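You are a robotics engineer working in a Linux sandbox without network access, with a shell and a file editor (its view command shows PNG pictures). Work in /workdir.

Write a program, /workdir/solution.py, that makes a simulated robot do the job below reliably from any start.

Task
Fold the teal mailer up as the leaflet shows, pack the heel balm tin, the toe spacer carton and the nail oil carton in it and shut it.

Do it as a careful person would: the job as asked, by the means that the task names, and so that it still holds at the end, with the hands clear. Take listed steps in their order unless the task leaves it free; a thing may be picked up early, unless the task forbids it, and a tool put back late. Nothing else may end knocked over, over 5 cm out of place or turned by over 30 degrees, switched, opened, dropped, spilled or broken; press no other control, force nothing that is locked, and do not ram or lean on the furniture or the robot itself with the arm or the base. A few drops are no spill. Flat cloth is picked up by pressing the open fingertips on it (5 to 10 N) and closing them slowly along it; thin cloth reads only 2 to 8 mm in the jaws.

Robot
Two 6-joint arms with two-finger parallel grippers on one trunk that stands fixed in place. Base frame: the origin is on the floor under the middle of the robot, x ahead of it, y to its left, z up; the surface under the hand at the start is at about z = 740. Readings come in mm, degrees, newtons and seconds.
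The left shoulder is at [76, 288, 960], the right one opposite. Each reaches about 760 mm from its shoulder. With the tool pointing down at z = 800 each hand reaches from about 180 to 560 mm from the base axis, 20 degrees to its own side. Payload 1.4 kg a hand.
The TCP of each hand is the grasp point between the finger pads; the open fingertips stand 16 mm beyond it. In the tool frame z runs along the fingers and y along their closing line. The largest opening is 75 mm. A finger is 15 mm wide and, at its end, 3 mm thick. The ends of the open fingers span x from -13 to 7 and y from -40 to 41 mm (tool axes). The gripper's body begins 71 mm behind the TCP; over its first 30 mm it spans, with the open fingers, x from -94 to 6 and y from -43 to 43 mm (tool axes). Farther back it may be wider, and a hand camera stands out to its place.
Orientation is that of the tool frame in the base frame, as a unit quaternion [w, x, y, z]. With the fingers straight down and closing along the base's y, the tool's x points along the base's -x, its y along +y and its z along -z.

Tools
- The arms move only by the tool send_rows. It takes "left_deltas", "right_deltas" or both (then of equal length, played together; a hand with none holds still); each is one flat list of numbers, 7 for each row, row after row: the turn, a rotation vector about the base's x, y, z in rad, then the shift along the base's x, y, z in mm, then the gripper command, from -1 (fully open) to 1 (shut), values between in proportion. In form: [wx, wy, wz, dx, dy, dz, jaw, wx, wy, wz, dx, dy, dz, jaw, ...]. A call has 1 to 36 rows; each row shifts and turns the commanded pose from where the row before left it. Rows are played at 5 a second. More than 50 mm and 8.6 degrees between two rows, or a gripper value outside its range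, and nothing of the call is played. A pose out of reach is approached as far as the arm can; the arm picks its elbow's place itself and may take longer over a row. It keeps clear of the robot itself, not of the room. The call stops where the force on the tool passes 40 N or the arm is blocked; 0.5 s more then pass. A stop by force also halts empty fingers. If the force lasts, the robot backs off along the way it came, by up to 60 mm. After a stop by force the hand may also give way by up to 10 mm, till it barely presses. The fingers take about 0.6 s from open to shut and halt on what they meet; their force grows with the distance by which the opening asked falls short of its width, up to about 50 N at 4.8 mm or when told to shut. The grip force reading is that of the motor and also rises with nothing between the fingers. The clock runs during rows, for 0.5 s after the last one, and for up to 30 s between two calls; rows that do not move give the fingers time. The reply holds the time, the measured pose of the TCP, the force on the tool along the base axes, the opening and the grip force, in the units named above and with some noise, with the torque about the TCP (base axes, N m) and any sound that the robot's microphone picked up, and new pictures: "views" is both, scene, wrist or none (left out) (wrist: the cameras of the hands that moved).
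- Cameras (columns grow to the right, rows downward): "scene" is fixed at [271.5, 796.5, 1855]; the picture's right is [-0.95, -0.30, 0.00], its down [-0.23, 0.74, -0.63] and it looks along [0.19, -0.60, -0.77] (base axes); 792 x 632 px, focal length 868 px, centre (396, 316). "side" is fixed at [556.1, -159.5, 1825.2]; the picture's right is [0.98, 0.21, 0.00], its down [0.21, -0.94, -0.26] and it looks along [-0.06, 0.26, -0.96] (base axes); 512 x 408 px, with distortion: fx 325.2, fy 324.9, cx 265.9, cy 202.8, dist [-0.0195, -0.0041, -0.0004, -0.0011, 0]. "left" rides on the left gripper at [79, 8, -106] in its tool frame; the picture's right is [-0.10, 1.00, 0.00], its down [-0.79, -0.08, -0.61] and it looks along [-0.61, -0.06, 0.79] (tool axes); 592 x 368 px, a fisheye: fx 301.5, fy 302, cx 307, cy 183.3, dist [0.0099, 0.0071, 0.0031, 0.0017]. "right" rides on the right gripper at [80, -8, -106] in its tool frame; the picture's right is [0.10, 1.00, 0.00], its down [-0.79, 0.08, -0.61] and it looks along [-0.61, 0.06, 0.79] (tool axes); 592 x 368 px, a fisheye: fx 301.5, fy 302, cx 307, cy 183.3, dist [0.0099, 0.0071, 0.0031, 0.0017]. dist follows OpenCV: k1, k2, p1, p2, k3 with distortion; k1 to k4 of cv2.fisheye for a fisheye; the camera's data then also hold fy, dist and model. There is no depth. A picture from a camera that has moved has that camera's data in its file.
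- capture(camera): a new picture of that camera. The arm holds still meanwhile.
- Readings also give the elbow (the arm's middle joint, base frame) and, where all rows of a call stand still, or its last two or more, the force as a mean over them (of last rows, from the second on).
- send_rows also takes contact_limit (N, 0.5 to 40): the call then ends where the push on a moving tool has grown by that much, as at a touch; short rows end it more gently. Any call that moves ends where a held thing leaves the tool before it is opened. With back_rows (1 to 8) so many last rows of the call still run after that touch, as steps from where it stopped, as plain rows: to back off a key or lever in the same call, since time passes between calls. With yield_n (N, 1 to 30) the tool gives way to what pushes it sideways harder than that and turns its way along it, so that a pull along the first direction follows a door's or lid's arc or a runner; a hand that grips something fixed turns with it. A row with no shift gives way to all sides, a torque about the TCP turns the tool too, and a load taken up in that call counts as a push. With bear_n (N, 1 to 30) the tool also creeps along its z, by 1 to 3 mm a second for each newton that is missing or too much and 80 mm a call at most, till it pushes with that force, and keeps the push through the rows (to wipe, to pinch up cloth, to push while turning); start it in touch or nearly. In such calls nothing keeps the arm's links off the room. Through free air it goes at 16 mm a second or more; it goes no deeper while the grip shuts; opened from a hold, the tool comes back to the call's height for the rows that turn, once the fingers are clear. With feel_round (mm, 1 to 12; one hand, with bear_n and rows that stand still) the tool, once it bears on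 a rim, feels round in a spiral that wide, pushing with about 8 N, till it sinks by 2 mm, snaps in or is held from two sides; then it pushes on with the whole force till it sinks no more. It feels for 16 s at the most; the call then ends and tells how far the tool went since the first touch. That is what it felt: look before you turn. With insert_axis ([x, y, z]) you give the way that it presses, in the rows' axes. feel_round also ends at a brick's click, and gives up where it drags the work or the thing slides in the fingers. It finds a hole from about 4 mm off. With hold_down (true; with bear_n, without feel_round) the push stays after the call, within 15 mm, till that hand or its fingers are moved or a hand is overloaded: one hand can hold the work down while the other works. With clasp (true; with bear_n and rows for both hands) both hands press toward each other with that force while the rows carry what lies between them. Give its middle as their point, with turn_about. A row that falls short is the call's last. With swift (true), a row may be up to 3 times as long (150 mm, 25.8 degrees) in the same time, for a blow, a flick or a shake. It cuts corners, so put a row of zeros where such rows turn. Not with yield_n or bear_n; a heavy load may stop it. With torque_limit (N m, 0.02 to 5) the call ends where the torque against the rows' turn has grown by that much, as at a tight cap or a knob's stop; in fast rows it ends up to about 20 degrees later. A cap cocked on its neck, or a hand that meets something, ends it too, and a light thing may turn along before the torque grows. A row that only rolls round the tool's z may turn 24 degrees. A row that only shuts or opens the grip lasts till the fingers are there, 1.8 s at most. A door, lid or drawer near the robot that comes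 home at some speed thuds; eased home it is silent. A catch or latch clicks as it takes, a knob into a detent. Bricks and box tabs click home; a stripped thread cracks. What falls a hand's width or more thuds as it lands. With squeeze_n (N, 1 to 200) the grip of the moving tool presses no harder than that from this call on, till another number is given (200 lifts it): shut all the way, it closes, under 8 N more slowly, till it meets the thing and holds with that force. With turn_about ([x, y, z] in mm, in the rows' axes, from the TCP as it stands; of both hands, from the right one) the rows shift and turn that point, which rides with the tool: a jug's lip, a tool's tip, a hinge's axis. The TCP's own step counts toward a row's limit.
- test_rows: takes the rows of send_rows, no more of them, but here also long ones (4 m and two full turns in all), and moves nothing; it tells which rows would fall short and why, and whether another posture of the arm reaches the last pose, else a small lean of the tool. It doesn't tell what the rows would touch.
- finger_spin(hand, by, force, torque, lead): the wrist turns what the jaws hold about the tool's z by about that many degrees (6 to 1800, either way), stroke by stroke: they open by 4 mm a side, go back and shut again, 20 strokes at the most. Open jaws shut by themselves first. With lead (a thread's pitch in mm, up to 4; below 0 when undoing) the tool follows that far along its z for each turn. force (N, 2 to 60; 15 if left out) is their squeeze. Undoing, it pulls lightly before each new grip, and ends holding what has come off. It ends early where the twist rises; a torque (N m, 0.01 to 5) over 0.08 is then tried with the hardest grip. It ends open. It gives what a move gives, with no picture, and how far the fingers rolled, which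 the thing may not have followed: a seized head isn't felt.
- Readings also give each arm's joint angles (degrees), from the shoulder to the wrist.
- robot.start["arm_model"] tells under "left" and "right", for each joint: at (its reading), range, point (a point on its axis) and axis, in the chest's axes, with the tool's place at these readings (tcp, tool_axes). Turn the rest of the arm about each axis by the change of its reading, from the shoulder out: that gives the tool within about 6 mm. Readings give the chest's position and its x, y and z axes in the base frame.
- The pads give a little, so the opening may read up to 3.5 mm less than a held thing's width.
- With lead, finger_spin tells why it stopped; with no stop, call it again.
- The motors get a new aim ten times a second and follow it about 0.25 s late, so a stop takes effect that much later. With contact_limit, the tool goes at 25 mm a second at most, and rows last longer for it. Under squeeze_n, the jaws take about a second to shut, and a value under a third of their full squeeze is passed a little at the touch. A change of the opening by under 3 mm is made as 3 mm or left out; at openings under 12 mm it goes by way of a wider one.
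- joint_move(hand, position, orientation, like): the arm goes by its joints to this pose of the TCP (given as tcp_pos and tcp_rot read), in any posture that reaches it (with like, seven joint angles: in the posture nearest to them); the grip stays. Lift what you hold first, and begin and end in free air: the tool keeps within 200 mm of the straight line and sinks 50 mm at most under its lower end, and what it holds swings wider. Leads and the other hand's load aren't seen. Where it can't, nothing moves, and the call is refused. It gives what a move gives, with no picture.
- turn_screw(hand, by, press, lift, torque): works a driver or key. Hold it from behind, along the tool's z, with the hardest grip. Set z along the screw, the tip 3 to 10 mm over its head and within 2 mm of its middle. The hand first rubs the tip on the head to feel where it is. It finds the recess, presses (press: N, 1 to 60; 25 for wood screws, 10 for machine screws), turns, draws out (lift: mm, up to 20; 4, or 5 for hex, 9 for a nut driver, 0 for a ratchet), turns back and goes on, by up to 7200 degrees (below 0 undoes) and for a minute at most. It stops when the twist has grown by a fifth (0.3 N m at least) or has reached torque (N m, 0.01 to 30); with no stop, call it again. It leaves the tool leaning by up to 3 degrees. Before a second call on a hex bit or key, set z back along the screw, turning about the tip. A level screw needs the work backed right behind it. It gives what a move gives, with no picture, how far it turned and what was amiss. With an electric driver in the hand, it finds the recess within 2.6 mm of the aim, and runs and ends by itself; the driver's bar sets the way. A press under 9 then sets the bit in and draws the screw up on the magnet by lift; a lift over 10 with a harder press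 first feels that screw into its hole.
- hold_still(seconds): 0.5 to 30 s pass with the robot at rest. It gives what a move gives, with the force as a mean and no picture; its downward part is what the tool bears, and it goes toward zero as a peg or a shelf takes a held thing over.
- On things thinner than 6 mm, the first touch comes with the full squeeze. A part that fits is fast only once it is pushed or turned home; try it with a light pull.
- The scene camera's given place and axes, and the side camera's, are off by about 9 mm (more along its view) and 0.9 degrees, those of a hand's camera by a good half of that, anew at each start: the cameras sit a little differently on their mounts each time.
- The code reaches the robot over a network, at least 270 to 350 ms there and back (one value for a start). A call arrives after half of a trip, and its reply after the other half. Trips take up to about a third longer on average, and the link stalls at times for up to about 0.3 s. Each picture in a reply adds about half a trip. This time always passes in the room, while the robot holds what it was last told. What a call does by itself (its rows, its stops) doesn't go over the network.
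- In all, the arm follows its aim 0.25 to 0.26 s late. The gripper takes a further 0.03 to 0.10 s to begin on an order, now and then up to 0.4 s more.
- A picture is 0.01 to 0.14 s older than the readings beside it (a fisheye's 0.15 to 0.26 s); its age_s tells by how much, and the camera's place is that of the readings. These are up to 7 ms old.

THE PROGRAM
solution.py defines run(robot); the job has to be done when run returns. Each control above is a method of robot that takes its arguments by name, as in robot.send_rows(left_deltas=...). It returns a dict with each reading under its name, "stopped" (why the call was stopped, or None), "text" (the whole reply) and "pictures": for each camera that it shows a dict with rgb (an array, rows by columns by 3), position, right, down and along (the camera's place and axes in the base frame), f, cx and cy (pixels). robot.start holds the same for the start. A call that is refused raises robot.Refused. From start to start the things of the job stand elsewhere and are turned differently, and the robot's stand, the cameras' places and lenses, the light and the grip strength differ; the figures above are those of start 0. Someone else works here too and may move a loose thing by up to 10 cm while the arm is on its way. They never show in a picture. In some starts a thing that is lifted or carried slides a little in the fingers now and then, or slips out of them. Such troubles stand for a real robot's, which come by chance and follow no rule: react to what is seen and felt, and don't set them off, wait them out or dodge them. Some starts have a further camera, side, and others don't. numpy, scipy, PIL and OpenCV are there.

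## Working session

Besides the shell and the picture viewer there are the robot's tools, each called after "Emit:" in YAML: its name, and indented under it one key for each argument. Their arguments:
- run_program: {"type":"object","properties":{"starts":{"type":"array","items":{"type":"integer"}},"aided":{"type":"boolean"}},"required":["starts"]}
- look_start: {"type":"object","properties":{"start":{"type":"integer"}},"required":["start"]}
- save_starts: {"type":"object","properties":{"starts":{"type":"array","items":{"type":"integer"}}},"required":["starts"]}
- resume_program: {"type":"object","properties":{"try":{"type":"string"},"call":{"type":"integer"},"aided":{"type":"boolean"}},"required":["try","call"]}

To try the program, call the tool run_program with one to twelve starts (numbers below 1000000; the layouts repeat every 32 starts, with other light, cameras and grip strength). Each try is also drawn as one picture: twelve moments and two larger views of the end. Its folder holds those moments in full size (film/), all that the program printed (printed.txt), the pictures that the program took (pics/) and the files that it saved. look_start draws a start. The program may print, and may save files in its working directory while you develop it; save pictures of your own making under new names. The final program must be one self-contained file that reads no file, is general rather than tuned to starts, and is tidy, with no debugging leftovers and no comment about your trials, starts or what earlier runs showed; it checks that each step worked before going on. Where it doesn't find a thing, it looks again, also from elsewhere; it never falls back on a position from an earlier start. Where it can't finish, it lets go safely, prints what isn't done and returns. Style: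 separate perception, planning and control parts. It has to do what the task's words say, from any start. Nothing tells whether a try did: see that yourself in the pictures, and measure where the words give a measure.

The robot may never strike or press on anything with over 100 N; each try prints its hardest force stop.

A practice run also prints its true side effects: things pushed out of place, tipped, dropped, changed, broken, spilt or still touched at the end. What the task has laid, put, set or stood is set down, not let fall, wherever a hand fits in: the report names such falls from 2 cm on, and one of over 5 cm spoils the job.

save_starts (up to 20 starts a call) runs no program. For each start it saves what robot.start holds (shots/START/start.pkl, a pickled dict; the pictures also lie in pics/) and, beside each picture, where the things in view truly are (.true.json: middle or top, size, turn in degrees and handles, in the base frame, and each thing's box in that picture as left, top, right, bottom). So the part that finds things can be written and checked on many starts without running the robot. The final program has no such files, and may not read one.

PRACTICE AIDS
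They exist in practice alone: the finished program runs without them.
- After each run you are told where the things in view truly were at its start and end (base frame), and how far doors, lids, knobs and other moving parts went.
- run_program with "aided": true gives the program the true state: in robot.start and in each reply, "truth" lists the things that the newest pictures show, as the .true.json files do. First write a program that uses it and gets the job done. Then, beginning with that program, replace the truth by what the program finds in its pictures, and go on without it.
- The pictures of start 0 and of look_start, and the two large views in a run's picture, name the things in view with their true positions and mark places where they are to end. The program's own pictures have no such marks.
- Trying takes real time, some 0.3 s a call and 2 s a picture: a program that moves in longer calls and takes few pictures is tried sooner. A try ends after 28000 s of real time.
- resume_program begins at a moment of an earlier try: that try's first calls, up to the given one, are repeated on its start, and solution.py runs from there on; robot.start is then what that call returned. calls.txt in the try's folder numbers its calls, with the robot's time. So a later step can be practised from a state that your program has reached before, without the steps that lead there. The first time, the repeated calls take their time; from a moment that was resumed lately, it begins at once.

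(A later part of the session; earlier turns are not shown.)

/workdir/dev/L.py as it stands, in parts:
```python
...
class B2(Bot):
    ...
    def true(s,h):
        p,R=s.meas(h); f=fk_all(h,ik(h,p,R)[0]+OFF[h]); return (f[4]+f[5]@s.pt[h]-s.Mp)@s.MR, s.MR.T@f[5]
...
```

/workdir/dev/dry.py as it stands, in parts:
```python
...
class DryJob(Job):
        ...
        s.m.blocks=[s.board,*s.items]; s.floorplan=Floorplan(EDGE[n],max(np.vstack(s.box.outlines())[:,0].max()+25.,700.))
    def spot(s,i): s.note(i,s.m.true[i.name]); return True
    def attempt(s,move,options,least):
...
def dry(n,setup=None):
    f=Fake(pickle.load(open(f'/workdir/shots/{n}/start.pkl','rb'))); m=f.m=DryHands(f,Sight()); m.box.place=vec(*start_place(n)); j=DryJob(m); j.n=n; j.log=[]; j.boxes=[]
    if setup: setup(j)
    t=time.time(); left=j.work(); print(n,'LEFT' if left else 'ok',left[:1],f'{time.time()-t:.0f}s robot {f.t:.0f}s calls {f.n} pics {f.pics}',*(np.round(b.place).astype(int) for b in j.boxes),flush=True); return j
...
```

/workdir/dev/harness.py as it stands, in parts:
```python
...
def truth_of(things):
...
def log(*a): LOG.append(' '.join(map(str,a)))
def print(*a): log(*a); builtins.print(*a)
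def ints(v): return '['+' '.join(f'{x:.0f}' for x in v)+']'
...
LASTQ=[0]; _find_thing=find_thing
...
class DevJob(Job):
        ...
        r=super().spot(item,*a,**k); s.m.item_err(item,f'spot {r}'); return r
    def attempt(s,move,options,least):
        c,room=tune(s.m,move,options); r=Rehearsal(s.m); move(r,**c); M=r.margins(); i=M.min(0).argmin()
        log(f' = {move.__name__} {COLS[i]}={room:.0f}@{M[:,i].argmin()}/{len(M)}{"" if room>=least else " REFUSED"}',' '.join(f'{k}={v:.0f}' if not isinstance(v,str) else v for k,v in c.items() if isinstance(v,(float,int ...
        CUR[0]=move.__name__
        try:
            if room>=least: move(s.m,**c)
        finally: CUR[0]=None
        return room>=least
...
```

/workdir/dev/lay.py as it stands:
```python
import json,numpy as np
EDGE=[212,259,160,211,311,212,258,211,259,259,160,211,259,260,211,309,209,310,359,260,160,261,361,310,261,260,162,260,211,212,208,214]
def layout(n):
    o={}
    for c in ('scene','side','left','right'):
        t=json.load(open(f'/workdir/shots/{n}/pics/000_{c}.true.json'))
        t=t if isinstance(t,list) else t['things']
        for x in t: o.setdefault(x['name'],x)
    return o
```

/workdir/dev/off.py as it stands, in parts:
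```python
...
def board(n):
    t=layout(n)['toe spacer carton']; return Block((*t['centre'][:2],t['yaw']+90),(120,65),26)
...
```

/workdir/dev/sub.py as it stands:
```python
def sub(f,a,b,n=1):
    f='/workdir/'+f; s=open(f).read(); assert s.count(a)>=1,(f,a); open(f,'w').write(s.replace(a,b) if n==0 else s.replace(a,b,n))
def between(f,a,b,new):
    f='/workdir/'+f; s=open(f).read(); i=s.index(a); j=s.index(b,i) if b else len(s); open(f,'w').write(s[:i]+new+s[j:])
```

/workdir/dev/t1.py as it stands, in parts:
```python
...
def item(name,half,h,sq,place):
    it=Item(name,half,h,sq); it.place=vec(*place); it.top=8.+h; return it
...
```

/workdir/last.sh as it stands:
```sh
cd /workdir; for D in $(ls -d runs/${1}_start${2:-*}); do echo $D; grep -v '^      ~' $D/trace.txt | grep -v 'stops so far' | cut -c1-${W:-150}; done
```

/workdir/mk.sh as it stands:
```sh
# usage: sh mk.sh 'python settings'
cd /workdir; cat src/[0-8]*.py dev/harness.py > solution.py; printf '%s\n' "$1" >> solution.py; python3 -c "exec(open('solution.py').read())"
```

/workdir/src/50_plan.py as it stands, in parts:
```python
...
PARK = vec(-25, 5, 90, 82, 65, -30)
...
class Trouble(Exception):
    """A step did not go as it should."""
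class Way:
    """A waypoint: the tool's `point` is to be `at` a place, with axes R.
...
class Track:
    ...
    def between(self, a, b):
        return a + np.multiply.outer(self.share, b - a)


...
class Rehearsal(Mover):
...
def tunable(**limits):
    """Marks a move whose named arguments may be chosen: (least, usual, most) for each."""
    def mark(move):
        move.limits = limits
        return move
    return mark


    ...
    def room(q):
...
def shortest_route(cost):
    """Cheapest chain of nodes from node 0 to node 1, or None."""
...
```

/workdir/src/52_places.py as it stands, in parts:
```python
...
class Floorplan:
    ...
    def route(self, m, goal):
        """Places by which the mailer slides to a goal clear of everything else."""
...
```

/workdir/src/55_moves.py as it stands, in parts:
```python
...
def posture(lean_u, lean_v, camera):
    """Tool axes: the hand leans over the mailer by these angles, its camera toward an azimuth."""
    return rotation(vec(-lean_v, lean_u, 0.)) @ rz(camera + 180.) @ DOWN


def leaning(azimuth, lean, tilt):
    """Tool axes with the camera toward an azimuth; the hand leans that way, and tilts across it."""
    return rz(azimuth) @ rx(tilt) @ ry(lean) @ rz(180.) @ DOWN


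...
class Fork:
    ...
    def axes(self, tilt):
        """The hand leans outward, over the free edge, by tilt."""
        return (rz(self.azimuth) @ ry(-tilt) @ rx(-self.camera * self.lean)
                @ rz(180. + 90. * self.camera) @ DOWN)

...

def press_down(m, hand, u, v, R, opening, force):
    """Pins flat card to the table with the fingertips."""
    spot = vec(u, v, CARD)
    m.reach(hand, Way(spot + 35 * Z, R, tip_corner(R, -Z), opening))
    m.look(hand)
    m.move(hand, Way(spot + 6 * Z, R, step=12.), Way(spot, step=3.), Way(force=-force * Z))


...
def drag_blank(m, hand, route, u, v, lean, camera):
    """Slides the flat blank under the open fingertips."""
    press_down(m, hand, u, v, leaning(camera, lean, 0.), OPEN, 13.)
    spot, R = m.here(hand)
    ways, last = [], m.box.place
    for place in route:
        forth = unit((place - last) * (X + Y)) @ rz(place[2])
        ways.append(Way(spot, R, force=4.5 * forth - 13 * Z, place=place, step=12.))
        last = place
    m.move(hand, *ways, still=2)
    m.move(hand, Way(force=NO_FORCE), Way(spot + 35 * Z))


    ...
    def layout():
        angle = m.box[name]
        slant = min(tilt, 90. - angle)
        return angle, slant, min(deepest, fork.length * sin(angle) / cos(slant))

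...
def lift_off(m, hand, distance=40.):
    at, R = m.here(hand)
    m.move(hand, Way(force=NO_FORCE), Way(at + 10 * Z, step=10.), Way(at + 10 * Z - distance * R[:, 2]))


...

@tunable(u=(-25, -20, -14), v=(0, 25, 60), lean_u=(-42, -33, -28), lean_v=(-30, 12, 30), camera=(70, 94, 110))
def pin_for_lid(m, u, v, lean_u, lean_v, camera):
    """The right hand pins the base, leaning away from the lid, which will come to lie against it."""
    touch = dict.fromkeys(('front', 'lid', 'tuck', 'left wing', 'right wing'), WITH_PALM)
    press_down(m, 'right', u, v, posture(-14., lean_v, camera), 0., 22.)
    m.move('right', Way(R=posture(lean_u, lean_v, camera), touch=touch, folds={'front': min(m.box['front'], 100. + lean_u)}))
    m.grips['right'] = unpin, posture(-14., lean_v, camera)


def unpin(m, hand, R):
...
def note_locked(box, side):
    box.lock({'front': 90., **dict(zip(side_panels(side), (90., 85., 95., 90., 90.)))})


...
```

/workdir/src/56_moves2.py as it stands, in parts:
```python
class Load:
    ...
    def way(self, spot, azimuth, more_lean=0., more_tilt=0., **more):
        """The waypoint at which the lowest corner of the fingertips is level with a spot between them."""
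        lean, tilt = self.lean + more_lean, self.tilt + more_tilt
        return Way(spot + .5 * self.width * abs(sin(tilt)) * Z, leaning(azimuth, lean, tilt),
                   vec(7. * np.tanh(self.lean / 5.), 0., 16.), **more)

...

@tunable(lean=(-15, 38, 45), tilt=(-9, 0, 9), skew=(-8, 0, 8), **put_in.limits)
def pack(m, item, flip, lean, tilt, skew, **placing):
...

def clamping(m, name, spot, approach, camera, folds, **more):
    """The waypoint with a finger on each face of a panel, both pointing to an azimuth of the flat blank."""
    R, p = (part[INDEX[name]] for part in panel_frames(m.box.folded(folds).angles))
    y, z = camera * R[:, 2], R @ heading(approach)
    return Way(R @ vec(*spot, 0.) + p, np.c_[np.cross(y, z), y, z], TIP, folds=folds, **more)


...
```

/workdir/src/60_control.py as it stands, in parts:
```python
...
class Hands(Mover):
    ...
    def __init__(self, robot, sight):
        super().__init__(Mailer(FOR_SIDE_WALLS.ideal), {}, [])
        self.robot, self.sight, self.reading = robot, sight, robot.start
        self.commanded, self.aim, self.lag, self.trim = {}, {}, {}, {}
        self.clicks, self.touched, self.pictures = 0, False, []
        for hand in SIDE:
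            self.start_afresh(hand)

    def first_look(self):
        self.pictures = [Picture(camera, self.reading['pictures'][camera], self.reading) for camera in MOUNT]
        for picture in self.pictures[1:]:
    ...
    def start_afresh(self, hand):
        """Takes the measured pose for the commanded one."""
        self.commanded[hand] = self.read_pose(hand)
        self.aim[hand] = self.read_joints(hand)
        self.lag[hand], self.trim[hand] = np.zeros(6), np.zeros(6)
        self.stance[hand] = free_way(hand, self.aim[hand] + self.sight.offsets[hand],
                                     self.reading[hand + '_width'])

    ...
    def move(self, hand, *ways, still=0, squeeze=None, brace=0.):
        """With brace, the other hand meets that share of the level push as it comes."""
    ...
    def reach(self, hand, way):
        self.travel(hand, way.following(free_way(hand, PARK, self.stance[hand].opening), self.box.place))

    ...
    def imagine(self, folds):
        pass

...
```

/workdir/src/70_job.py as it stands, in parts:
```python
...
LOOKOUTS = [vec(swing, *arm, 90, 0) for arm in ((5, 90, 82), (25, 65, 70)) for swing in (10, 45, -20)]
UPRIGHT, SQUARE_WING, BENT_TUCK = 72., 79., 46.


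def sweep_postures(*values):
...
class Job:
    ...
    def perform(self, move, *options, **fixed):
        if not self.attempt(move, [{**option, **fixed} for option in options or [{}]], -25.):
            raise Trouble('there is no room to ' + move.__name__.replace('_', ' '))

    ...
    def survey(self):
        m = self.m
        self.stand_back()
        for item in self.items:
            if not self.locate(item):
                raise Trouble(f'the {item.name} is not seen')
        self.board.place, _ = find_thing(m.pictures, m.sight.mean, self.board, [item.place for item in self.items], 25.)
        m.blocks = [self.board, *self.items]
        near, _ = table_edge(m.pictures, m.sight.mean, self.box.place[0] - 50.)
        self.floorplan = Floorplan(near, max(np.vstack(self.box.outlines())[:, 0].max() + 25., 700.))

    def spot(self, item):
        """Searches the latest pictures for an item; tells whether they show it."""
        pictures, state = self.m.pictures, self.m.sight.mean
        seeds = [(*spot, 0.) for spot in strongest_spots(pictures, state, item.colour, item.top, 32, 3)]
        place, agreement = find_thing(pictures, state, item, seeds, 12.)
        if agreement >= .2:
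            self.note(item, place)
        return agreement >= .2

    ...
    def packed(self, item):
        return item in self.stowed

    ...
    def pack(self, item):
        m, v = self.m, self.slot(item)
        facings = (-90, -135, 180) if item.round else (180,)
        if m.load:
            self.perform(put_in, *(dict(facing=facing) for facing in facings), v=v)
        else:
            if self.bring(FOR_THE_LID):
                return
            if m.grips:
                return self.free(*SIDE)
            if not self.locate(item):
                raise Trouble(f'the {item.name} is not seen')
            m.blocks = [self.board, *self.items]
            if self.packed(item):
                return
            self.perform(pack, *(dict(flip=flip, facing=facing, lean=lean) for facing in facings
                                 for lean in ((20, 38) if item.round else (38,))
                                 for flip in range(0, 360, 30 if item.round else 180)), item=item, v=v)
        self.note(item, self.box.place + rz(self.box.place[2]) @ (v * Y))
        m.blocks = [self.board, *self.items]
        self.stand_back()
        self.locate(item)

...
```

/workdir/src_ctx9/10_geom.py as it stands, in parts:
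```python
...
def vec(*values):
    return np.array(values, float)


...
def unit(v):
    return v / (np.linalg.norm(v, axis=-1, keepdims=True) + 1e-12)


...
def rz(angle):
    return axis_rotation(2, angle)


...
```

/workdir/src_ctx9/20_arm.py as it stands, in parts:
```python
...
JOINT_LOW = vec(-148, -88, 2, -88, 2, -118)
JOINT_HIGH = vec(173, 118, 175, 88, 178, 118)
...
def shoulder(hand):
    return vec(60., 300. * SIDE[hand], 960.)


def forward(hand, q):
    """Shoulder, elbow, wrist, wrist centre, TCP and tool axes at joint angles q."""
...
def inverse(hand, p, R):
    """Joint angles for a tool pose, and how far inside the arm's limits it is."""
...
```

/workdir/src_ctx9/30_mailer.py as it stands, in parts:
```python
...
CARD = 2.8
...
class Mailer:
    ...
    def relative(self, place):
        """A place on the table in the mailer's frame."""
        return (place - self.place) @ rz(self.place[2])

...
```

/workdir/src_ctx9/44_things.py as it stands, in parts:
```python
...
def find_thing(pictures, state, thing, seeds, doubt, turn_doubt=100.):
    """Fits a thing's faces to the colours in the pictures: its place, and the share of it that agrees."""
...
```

```bash
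cd /workdir && sh last.sh 052 8 | sed -n '/# pack the toe/,$p' | grep -v "^#" | cut -c1-130 | sed 's/first_u.*side/side/' | grep -v "spot True" | head -60; sh last.sh 052 9 | sed -n '/# fold up the front/,/set_front/p' | cut -c1-130| grep -v "^#"
```

```text
 = carry Rik=12@0/25 lean=10 along=0 tilt=13 left camera=1 [400 105 3]
   [333] look l 0.92 [371 73 -3] err [6 -2 -1] LT=90(-8) LI=90(+8) RI=92(+6) 
   [343] look lr 0.92 [392 109 5] err [6 -3 -1] LT=90(-8) LI=90(+8) 
 = pack Rbox=7@17/22 lean=29 tilt=3 skew=2 u=-8 shift=0 swing=-1 more_lean=2 more_tilt=9 flip=180 facing=180 v=-53 
   [346] look_at toe  [448 -149 -79] top 25 q 0.62 true [447 -144 756] -79.0 tilt 0
   [352] look r 0.91 [392 109 5] err [6 -3 -1] LT=90(-8) RI=92(+6) 
   [358] look lr 0.95 [392 109 5] err [5 -2 -0] LT=90(-8) LI=90(+8) 
   [361] look lr 0.95 [392 109 5] err [5 -2 -0] LT=90(-8) LI=90(+8) 
 = pack Rbox=9@17/22 lean=38 tilt=-2 skew=0 u=-5 shift=-0 swing=1 more_lean=-4 more_tilt=-6 flip=0 facing=180 v=53 
   [363] look_at nail [521 -131 -74] top 18 q 0.51 true [521 -130 757] -74.0 tilt 0
   [369] look r 0.82 [392 109 5] err [5 -2 -0] LT=90(-8) LI=90(+8) 
   [375] look lr 0.94 [393 109 5] err [5 -1 -1] LT=90(-8) LI=90(+8) 
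   [378] look lr 0.94 [393 109 5] err [5 -1 -1] LT=90(-8) LI=90(+8) 
 = pack Rblk=-8@17/22 lean=37 tilt=-0 skew=0 u=-4 shift=0 swing=-1 more_lean=-4 more_tilt=-1 flip=210 facing=180 v=6 
   [380] look_at heel [375 -163 40] top 25 q 0.68 true [368 -159 756] -84.0 tilt 0
   [386] look r 0.90 [393 109 5] err [5 -2 -1] LT=90(-8) LI=90(+8) 
   [392] look lr 0.93 [393 109 5] err [5 -1 -1] LT=90(-8) LI=90(+8) 
   [395] look lr 0.94 [393 109 5] err [5 -1 -1] LT=90(-8) LI=90(+8) 
 = fold_wing Lik=12@0/30 lean=50 along=52 side=1 camer
   [398] look r 0.85 [393 109 5] err [5 -0 -1] RI=92(+6) 
   [404] look l 0.91 [394 110 5] err [5 -1 -1] LT=90(-8) LI=90(+8) 
   [413] look lr 0.94 [396 110 4] err [5 -1 -0] LT=90(-8) LI=90(+8) LW=89(-2) 
 = fold_wing Rik=12@28/33 lean=50 along=52 side=-1 cam
   [417] look l 0.92 [396 110 4] err [6 -1 -1] LT=90(-8) LI=90(+8) 
   [422] look r 0.90 [397 110 5] err [8 -1 -0] LT=90(-8) RI=92(+6) 
   [431] look lr 0.93 [397 109 5] err [6 -1 -1] LT=90(-8) LI=90(+8) 
 = fold_tuck Rik=11@9/25 lean=51 along=-17 lid=-22 side=-1 camera=-1 angle=115 
   [435] look r 0.87 [397 109 5] err [6 -0 -1] LT=90(-8) RI=92(+6) RW=91(+1) 
   [445] look lr 0.87 [397 110 5] err [6 -1 -0] LT=90(-8) LI=90(+8) tu=55(-1) 
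 = lead_tuck_in Lik=11@0/26 lean=22 along=22 first_tilt=40 stop_u=13 stop_v=48 stop_camera=159 side=-1 camera=-1 
   [448] look r 0.92 [397 110 5] err [6 -1 -0] LT=90(-8) LI=90(+8) 
   [453] look l 0.92 [397 110 5] err [8 -1 -1] li=36(-1) LT=90(-8) LI=90(+8) tu=93(-3) 
   [465] look lr 0.93 moved[-6 1 1] [392 111 6] err [7 -1 -1] li=91(-2) LT=90(-8) LI=90(+8) tu=89(+6) 
 = press_lid Rik=11@0/8 v=0 lean_u=-10 lean_v=0 camera=180 right 
   [469] look r 0.93 [392 111 6] err [6 -2 -1] LT=90(-8) LI=90(+8) 
   [475] look lr 0.93 [392 111 6] err [5 -2 -1] LT=90(-8) LI=90(+8) 
UNDONE []
wall 10:25:08 11:06:33 calls 475 time 1106.1 real 2485
 = pry_up Rik=12@0/15 lean=10 along=50 tilt=48 left camera=1 inset=4 
   [11] look l 0.94 [471 69 33] err [3 -0 -0]  
   [20] look lr 0.96 moved[-18 -2 1] [453 66 34] err [3 -0 -0]  
 = pry_up Lik=11@9/15 lean=4 along=50 tilt=48 left camera=1 inset=2 
   [23] look l 0.94 [454 66 34] err [3 -1 -0] fr=8(-0) 
   [32] look lr 0.97 [452 65 35] err [2 -0 -1]  
 = carry Rik=11@0/25 lean=10 along=0 tilt=13 left camera=1 [395 90 82]
   [35] look l 0.98 [452 65 35] err [3 -0 -1] fr=27(+1) 
   [45] look lr 0.97 moved[6 18 0] [398 108 83] err [3 0 -1]  
 = set_front_wall Rik=11@0/25 lean=4 along=45 tilt=20 left camera=1 angle=150 
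```

```bash
cd /workdir && cat > /tmp/e.py <<'E'
exec(open('/workdir/dev/sub.py').read())
sub('src/55_moves.py','(90., 85., 95., 90., 90.)','(90., 87., 93., 90., 90.)')
sub('src/55_moves.py','u=(-25, -20, -14), v=(0, 25, 60), lean_u=(-42, -33, -28), lean_v=(-30, 12, 30), camera=(70, 94, 110)','u=(-25, -21, -14), v=(10, 27, 50), lean_u=(-42, -38, -30), lean_v=(-10, 12, 25), camera=(70, 80, 100)')
sub('src/55_moves.py','''    m.grips['right'] = unpin, posture(-14., lean_v, camera)
''','''    m.grips['right'] = unpin, posture(-14., lean_v, camera)
    m.imagine({'back': 155., 'lid': -43.})
''')
E
python3 /tmp/e.py; cat > /tmp/f.py <<'E'
import sys; sys.argv=['x']
exec(open('/workdir/dev/dry.py').read())
_fr=free_route
def free_route(start,hand,q_from,q_to,opening,bulk):
    try: return _fr(start,hand,q_from,q_to,opening,bulk)
    except Trouble:
        print(q_from,q_to,opening,bulk,forward(hand,q_from)[4],forward(hand,q_to)[4])
        pickle.dump((start.box,start.stance,[(b.place,b.half,b.top) for b in start.blocks],hand,q_from,q_to,opening,bulk),open('/tmp/fr.pkl','wb')); raise SystemExit
dry(6)
E
python3 /tmp/f.py
```

```text
[ 28.5  77.4  13.8  83.2 112.   89.4] [ 52.6  55.6  51.2  53.2 101.4  49.7] 30.0 45.0 [551.3 -58.1 828.9] [392.  134.3 857.2]
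```

```bash
cd /workdir && cat > /tmp/e.py <<'E'
exec(open('/workdir/dev/sub.py').read())
between('src/50_plan.py','    nodes = [q_from, q_to, PARK]\n','def shortest_route','''    def is_free(i, j):
        share = np.linspace(0., 1., int(cost[i, j] / 15.) + 2)
        need = np.minimum(own[i] - 4. + .1 * share * cost[i, j], own[j] - 4. + .1 * (1. - share) * cost[i, j])
        return (room(nodes[i] + share[:, None] * (nodes[j] - nodes[i])) >= np.minimum(need, asked)).all()

    random = np.random.default_rng(0)
    for asked in (25., 12., 4., 2., -8.):
        nodes = np.vstack([q_from, q_to, postures_around(hand, q_from, q_to, random)])
        own, tcp = room(nodes), forward(hand, nodes)[4]
        cost = np.linalg.norm(tcp[:, None] - tcp, axis=2) + 3. * np.abs(nodes[:, None] - nodes).max(2) + 30.
        unfit, checked = np.nonzero(own[2:] < min(asked, own[:2].min() + 10.))[0] + 2, set()
        cost[unfit] = cost[:, unfit] = np.inf
        while route := shortest_route(cost):
            for i, j in set(zip(route, route[1:])) - checked:
                checked.add((i, j))
                if not is_free(i, j):
                    cost[i, j] = cost[j, i] = np.inf
                    break
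            else:
                return nodes[route]
    raise Trouble(f'the {hand} arm finds no free way')


def postures_around(hand, q_from, q_to, random):
    """Postures that may serve as stages on an arm's way."""
    postures = [PARK]
    for q in (q_from, q_to, (q_from + q_to) / 2):
        *_, tcp, axes = forward(hand, q)
        home = unit(shoulder(hand) - tcp)
        shifts = [60 * Z, 120 * Z, 190 * Z, -60 * axes[:, 2], -120 * axes[:, 2], 50 * home + 20 * Z, 100 * home + 50 * Z]
        shifts += list(random.normal(0., 70., (14, 3)) + 70 * Z)
        lifted, margin = inverse(hand, tcp + np.array(shifts), np.tile(axes, (len(shifts), 1, 1)))
        postures += list(lifted[margin > 3.]) + [q - vec(0., rise, 0., 0., 0., 0.) for rise in (8., 18.)]
        postures += [(q + PARK) / 2 + random.normal(0., 10., 6) for _ in range(4)]
    return np.clip(postures, JOINT_LOW + 2., JOINT_HIGH - 2.)


''')
E
python3 /tmp/e.py; python3 --version; sh mk.sh "" && (python3 dev/dry.py 0 2 22 > /tmp/d1.txt & python3 dev/dry.py 6 16 17 > /tmp/d2.txt; wait); cat /tmp/d1.txt /tmp/d2.txt
```

```text
Python 3.13.15
0 ok [] 25s robot 567s calls 186 pics 140 [415 120  89] [380  70   0] [400  85   3]
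  2 pry_up Ltrunk=-24@3/15 REFUSED at [306 136  15]
2 ok [] 30s robot 589s calls 192 pics 148 [385 156  15] [415 120  89] [370 170  -3] [380  70   0] [400  85   3]
  22 pack Rik=-29@0/22 REFUSED at [420  70   0]
pack the heel balm tin: there is no room to pack
  22 pack Rik=-29@0/22 REFUSED at [420  70   0]
pack the heel balm tin: there is no room to pack
  22 pack Rik=-29@0/22 REFUSED at [420  70   0]
pack the heel balm tin: there is no room to pack
  22 pack Rik=-29@0/22 REFUSED at [420  70   0]
pack the heel balm tin: there is no room to pack
  22 pack Rik=-29@0/22 REFUSED at [420  70   0]
pack the heel balm tin: there is no room to pack
  22 pack Rik=-29@0/22 REFUSED at [420  70   0]
pack the heel balm tin: there is no room to pack
  22 pack Rik=-29@0/22 REFUSED at [420  70   0]
pack the heel balm tin: there is no room to pack
  22 pack Rik=-29@0/22 REFUSED at [420  70   0]
pack the heel balm tin: there is no room to pack
  22 pack Rik=-29@0/22 REFUSED at [420  70   0]
pack the heel balm tin: there is no room to pack
  22 pack Rik=-29@0/22 REFUSED at [420  70   0]
pack the heel balm tin: there is no room to pack
  22 pack Rik=-29@0/22 REFUSED at [420  70   0]
pack the heel balm tin: there is no room to pack
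  22 pack Rik=-29@0/22 REFUSED at [420  70   0]
pack the heel balm tin: there is no room to pack
22 LEFT ['pack the heel balm tin'] 67s robot 407s calls 133 pics 136 [465 120  89] [420  70   0]
6 ok [] 32s robot 576s calls 187 pics 143 [415 160  89] [360 170  -6] [380  90   0] [400  85   3]
16 ok [] 27s robot 571s calls 187 pics 143 [415 120  89] [400 190   3] [380  70   0] [400  85   3]
  17 carry Lik=1@32/33 REFUSED at [461 253 -36]
17 ok [] 31s robot 601s calls 195 pics 148 [408 191  58] [415 120  89] [370 190   0] [380  70   0] [400  85   3]
```

```bash
cd /workdir && cat > /tmp/f.py <<'E'
exec(open('/workdir/dev/off.py').read())
for n in range(32):
    L=layout(n); d=[round(float(np.linalg.norm(np.array(L[k]['centre'][:2])-shoulder('right')[:2]))) for k in ('toe spacer carton','nail oil carton','heel balm tin')]
    if max(d)>545 or min(d)<260: print(n,d,L['heel balm tin']['centre'],L['toe spacer carton']['yaw'])
for lean in (0,20,30,40,45,50,55,60):
    out=[]
    for az in (180,0):
        r=np.arange(150,850,5.); R=leaning(az,lean if az==180 else -lean,0); p=np.c_[60+r,0*r-300,0*r+750]-R@vec(7,0,16)
        q,mg=inverse('right',p,np.tile(R,(len(r),1,1))); q2,mg2=inverse('right',p+60*Z,np.tile(R,(len(r),1,1))); ok=r[(mg>2)]; ok2=r[(mg>2)&(mg2>2)]
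        out.append((ok[[0,-1]] if len(ok) else None,ok2[[0,-1]] if len(ok2) else None))
    print(lean,out)
E
python3 /tmp/f.py
```

```text
6 [479, 553, 398] [423.0, -137.0, 756.0] -58.0
14 [254, 292, 235] [294.0, -322.0, 756.0] -9.0
20 [248, 173, 328] [386.0, -335.0, 756.0] 88.0
22 [639, 576, 708] [759.0, -187.0, 756.0] 71.0
24 [525, 458, 599] [658.0, -270.0, 756.0] 71.0
26 [266, 340, 189] [248.0, -282.0, 756.0] -64.0
0 [(array([150., 475.]), array([150., 470.])), (None, None)]
20 [(array([150., 565.]), array([150., 560.])), (None, None)]
30 [(array([190., 610.]), array([190., 605.])), (None, None)]
40 [(array([240., 655.]), array([240., 650.])), (None, None)]
45 [(array([260., 675.]), array([260., 670.])), (None, None)]
50 [(array([280., 695.]), array([280., 690.])), (None, None)]
55 [(array([295., 710.]), array([295., 710.])), (None, None)]
60 [(array([325., 725.]), array([325., 725.])), (None, None)]
```

```bash
cd /workdir && cat > /tmp/e.py <<'E'
exec(open('/workdir/dev/sub.py').read())
sub('src/55_moves.py','''def press_down(m, hand, u, v, R, opening, force):
    """Pins flat card to the table with the fingertips."""
    spot = vec(u, v, CARD)
''','''def press_down(m, hand, spot, R, opening, force):
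    """Pins something flat to the table with the fingertips."""
''')
sub('src/55_moves.py','press_down(m, hand, u, v, leaning','press_down(m, hand, vec(u, v, CARD), leaning')
sub('src/55_moves.py',"press_down(m, 'right', u, v, posture","press_down(m, 'right', vec(u, v, CARD), posture")
sub('src/56_moves2.py','''def clamping(''','''@tunable(along=(-90, 0, 90), across=(-40, 0, 40), lean=(0, 30, 42))
def draw_board(m, board, along, across, lean):
    """Draws the board a little toward the right shoulder, for an item that lies out of reach."""
    home = unit((shoulder('right') - board.place) * (X + Y)) @ rz(m.box.place[2])
    spot = m.box.relative(board.place + rz(board.place[2]) @ vec(along, across, 0.)) * (X + Y) + board.top * Z
    press_down(m, 'right', spot, leaning(np.degrees(np.arctan2(home[1], home[0])), lean, 0.), 40., 7.)
    m.move('right', Way(spot + 28 * home, force=3 * home - 7 * Z, step=5.), still=1)
    lift_off(m, 'right')


def clamping(''')
sub('src/56_moves2.py','@tunable(lean=(-15, 38, 45), tilt','@tunable(lean=(-15, 38, 49), tilt')
sub('src/70_job.py','''            if self.packed(item):
                return
''','''            if self.packed(item):
                return
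            if np.linalg.norm((item.place - shoulder('right'))[:2]) > REACH and not self.count['board']:
                self.perform(draw_board, board=self.board)
                self.count['board'] += 1
                return
''')
sub('src/70_job.py','''UPRIGHT, SQUARE_WING, BENT_TUCK = 72., 79., 46.
''','''UPRIGHT, SQUARE_WING, BENT_TUCK = 72., 79., 46.
REACH = 685.
''')
sub('src/70_job.py','''            m.blocks = [self.board, *self.items]
            if self.packed''','''            self.find_board([self.board.place])
            if self.packed''')
sub('src/70_job.py','''        self.board.place, _ = find_thing(m.pictures, m.sight.mean, self.board, [item.place for item in self.items], 25.)
        m.blocks = [self.board, *self.items]
''','''        self.find_board([item.place for item in self.items])
''')
sub('src/70_job.py','''    def spot(self, item):''','''    def find_board(self, seeds):
        self.board.place, _ = find_thing(self.m.pictures, self.m.sight.mean, self.board, seeds, 25.)
        self.m.blocks = [self.board, *self.items]

    def spot(self, item):''')
sub('src/60_control.py','''                    self.start_afresh(hand)
                raise Trouble(f"the {' and '''+"'",'''                    self.start_afresh(hand)
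                if stopped and 'left the tool' in stopped:
                    self.load = None
                raise Trouble(f"the {' and '''+"'")
sub('dev/dry.py','''    def spot(s,i):''','''    def find_board(s,seeds):
        s.m.blocks=[s.board,*s.items]
        if s.count['board']==1:
            s.count['board']+=1; d=30*unit((shoulder('right')-s.board.place)*(X+Y)); s.board.place+=d; s.m.true[s.tin.name]+=d
    def spot(s,i):''')
E
python3 /tmp/e.py; sh mk.sh "" && V=1 python3 dev/dry.py 22 | tail -9 | cut -c1-200; cat src/44_things.py | sed -n '/^def find_thing/,/^def table_edge/p'
```

```text
  22 pack Rbox=8@18/23 at [420  70   0] dict(lean=40, tilt=1, skew=-1, u=-3, shift=0, swing=2, more_lean=-4, more_tilt=-8, flip=180, facing=180, v=53) 2.0s
  22 draw_board Rik=11@0/9 at [420  70   0] dict(along=19, across=0, lean=34, board=<__main__.Item object at 0x7f4fae7328b0>) 0.1s
  22 pack Rbox=1@17/22 at [420  70   0] dict(lean=48, tilt=-2, skew=0, u=-2, shift=0, swing=-6, more_lean=-4, more_tilt=2, flip=120, facing=-90, v=3) 3.5s
  22 fold_wing Lik=10@7/30 at [420  70   0] dict(lean=50, along=52, first_u=-2, first_v=33, first_camera=206, last_u=-50, last_v=-13, last_camera=249, side=1, camera=-1, angle=169) 0.2s
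  22 fold_wing Lik=6@0/41 at [420  70   0] dict(lean=50, along=45, first_u=1, first_v=46, first_camera=130, last_u=-55, last_v=21, last_camera=257, side=-1, camera=1, angle=169) 2.4s
  22 fold_tuck Lik=12@0/25 at [420  70   0] dict(lean=57, along=-17, lid=-22, side=-1, camera=-1, angle=115) 0.2s
  22 lead_tuck_in Lbox=6@15/26 at [420  70   0] dict(lean=25, along=23, first_tilt=40, stop_u=6, stop_v=50, stop_camera=169, side=-1, camera=-1) 2.5s
  22 press_lid Lik=12@0/8 at [420  70   0] dict(v=0, lean_u=-10, lean_v=0, camera=180, hand='right') 0.0s
22 ok [] 28s robot 582s calls 190 pics 142 [465 120  89] [420  70   0]
def find_thing(pictures, state, thing, seeds, doubt, turn_doubt=100.):
    """Fits a thing's faces to the colours in the pictures: its place, and the share of it that agrees."""
    points, normals, weights = surface_points(thing)
    evidence = []
    for picture in pictures:
        ground = np.maximum(colour_share(picture, 'wood'), colour_share(picture, 'teal'))
        layers = np.dstack([colour_share(picture, thing.colour), .5 - ground, np.ones_like(ground)])
        hidden = np.maximum(picture.hidden, picture.behind_mailer(state, thing.top))
        evidence.append(layers * (1. - hidden)[..., None])

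    def agreement(places):
        turn = rz(places[:, 2])
        world = points @ transposed(turn) + np.c_[places[:, :2], np.full(len(places), TABLE_Z + thing.top)][:, None]
        gained = possible = 0.
        for picture, image in zip(pictures, evidence):
            facing = ramp((unit(picture.pose(state)[1] - world) * (normals @ transposed(turn))).sum(2), 0., .2)
            values = picture.sample(image, picture.project(state, world)) * facing[..., None]
            gained += (values[..., :2] * weights).sum((1, 2))
            possible += values[..., 2] @ (np.maximum(weights[:, 0], 0.) + .5 * np.abs(weights[:, 1]))
        return gained, possible

    random = np.random.default_rng(0)
    places, scale = np.array(seeds, float), vec(doubt, doubt, turn_doubt)
    for count in (500, 300, 200, 150, 150, 100, 100, 100, 100):
        varied = np.resize(places, (count, 3)) + random.normal(0., 1., (count, 3)) * scale
        places = np.vstack([places, varied])
        places = places[np.argsort(-agreement(places)[0])[:count // 12]]
        scale *= (.62, .62, .5 if scale[2] > 4. else .7)
    gained, possible = agreement(places[:1])
    return places[0], gained[0] / (possible[0] + 30.)


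def table_edge(pictures, state, behind):
```

```bash
cd /workdir && cat > /tmp/e.py <<'E'
exec(open('/workdir/dev/sub.py').read())
sub('dev/harness.py','''    def attempt(s,move''','''    def find_board(s,*a):
        super().find_board(*a); T=truth_of(s.m.robot.truth)[2].get('order board'); log(f'   board',ints(s.board.place),f'q {LASTQ[0]:.2f}',*([ints(T['centre']),T['yaw']] if T else []))
    def attempt(s,move''')
sub('last.sh',"| grep -v 'stops so far' ","| sed 's/.stops so far[^]]*//' ")
E
python3 /tmp/e.py; sh mk.sh "MAXTRY=8"
```

```text
(no output)
```

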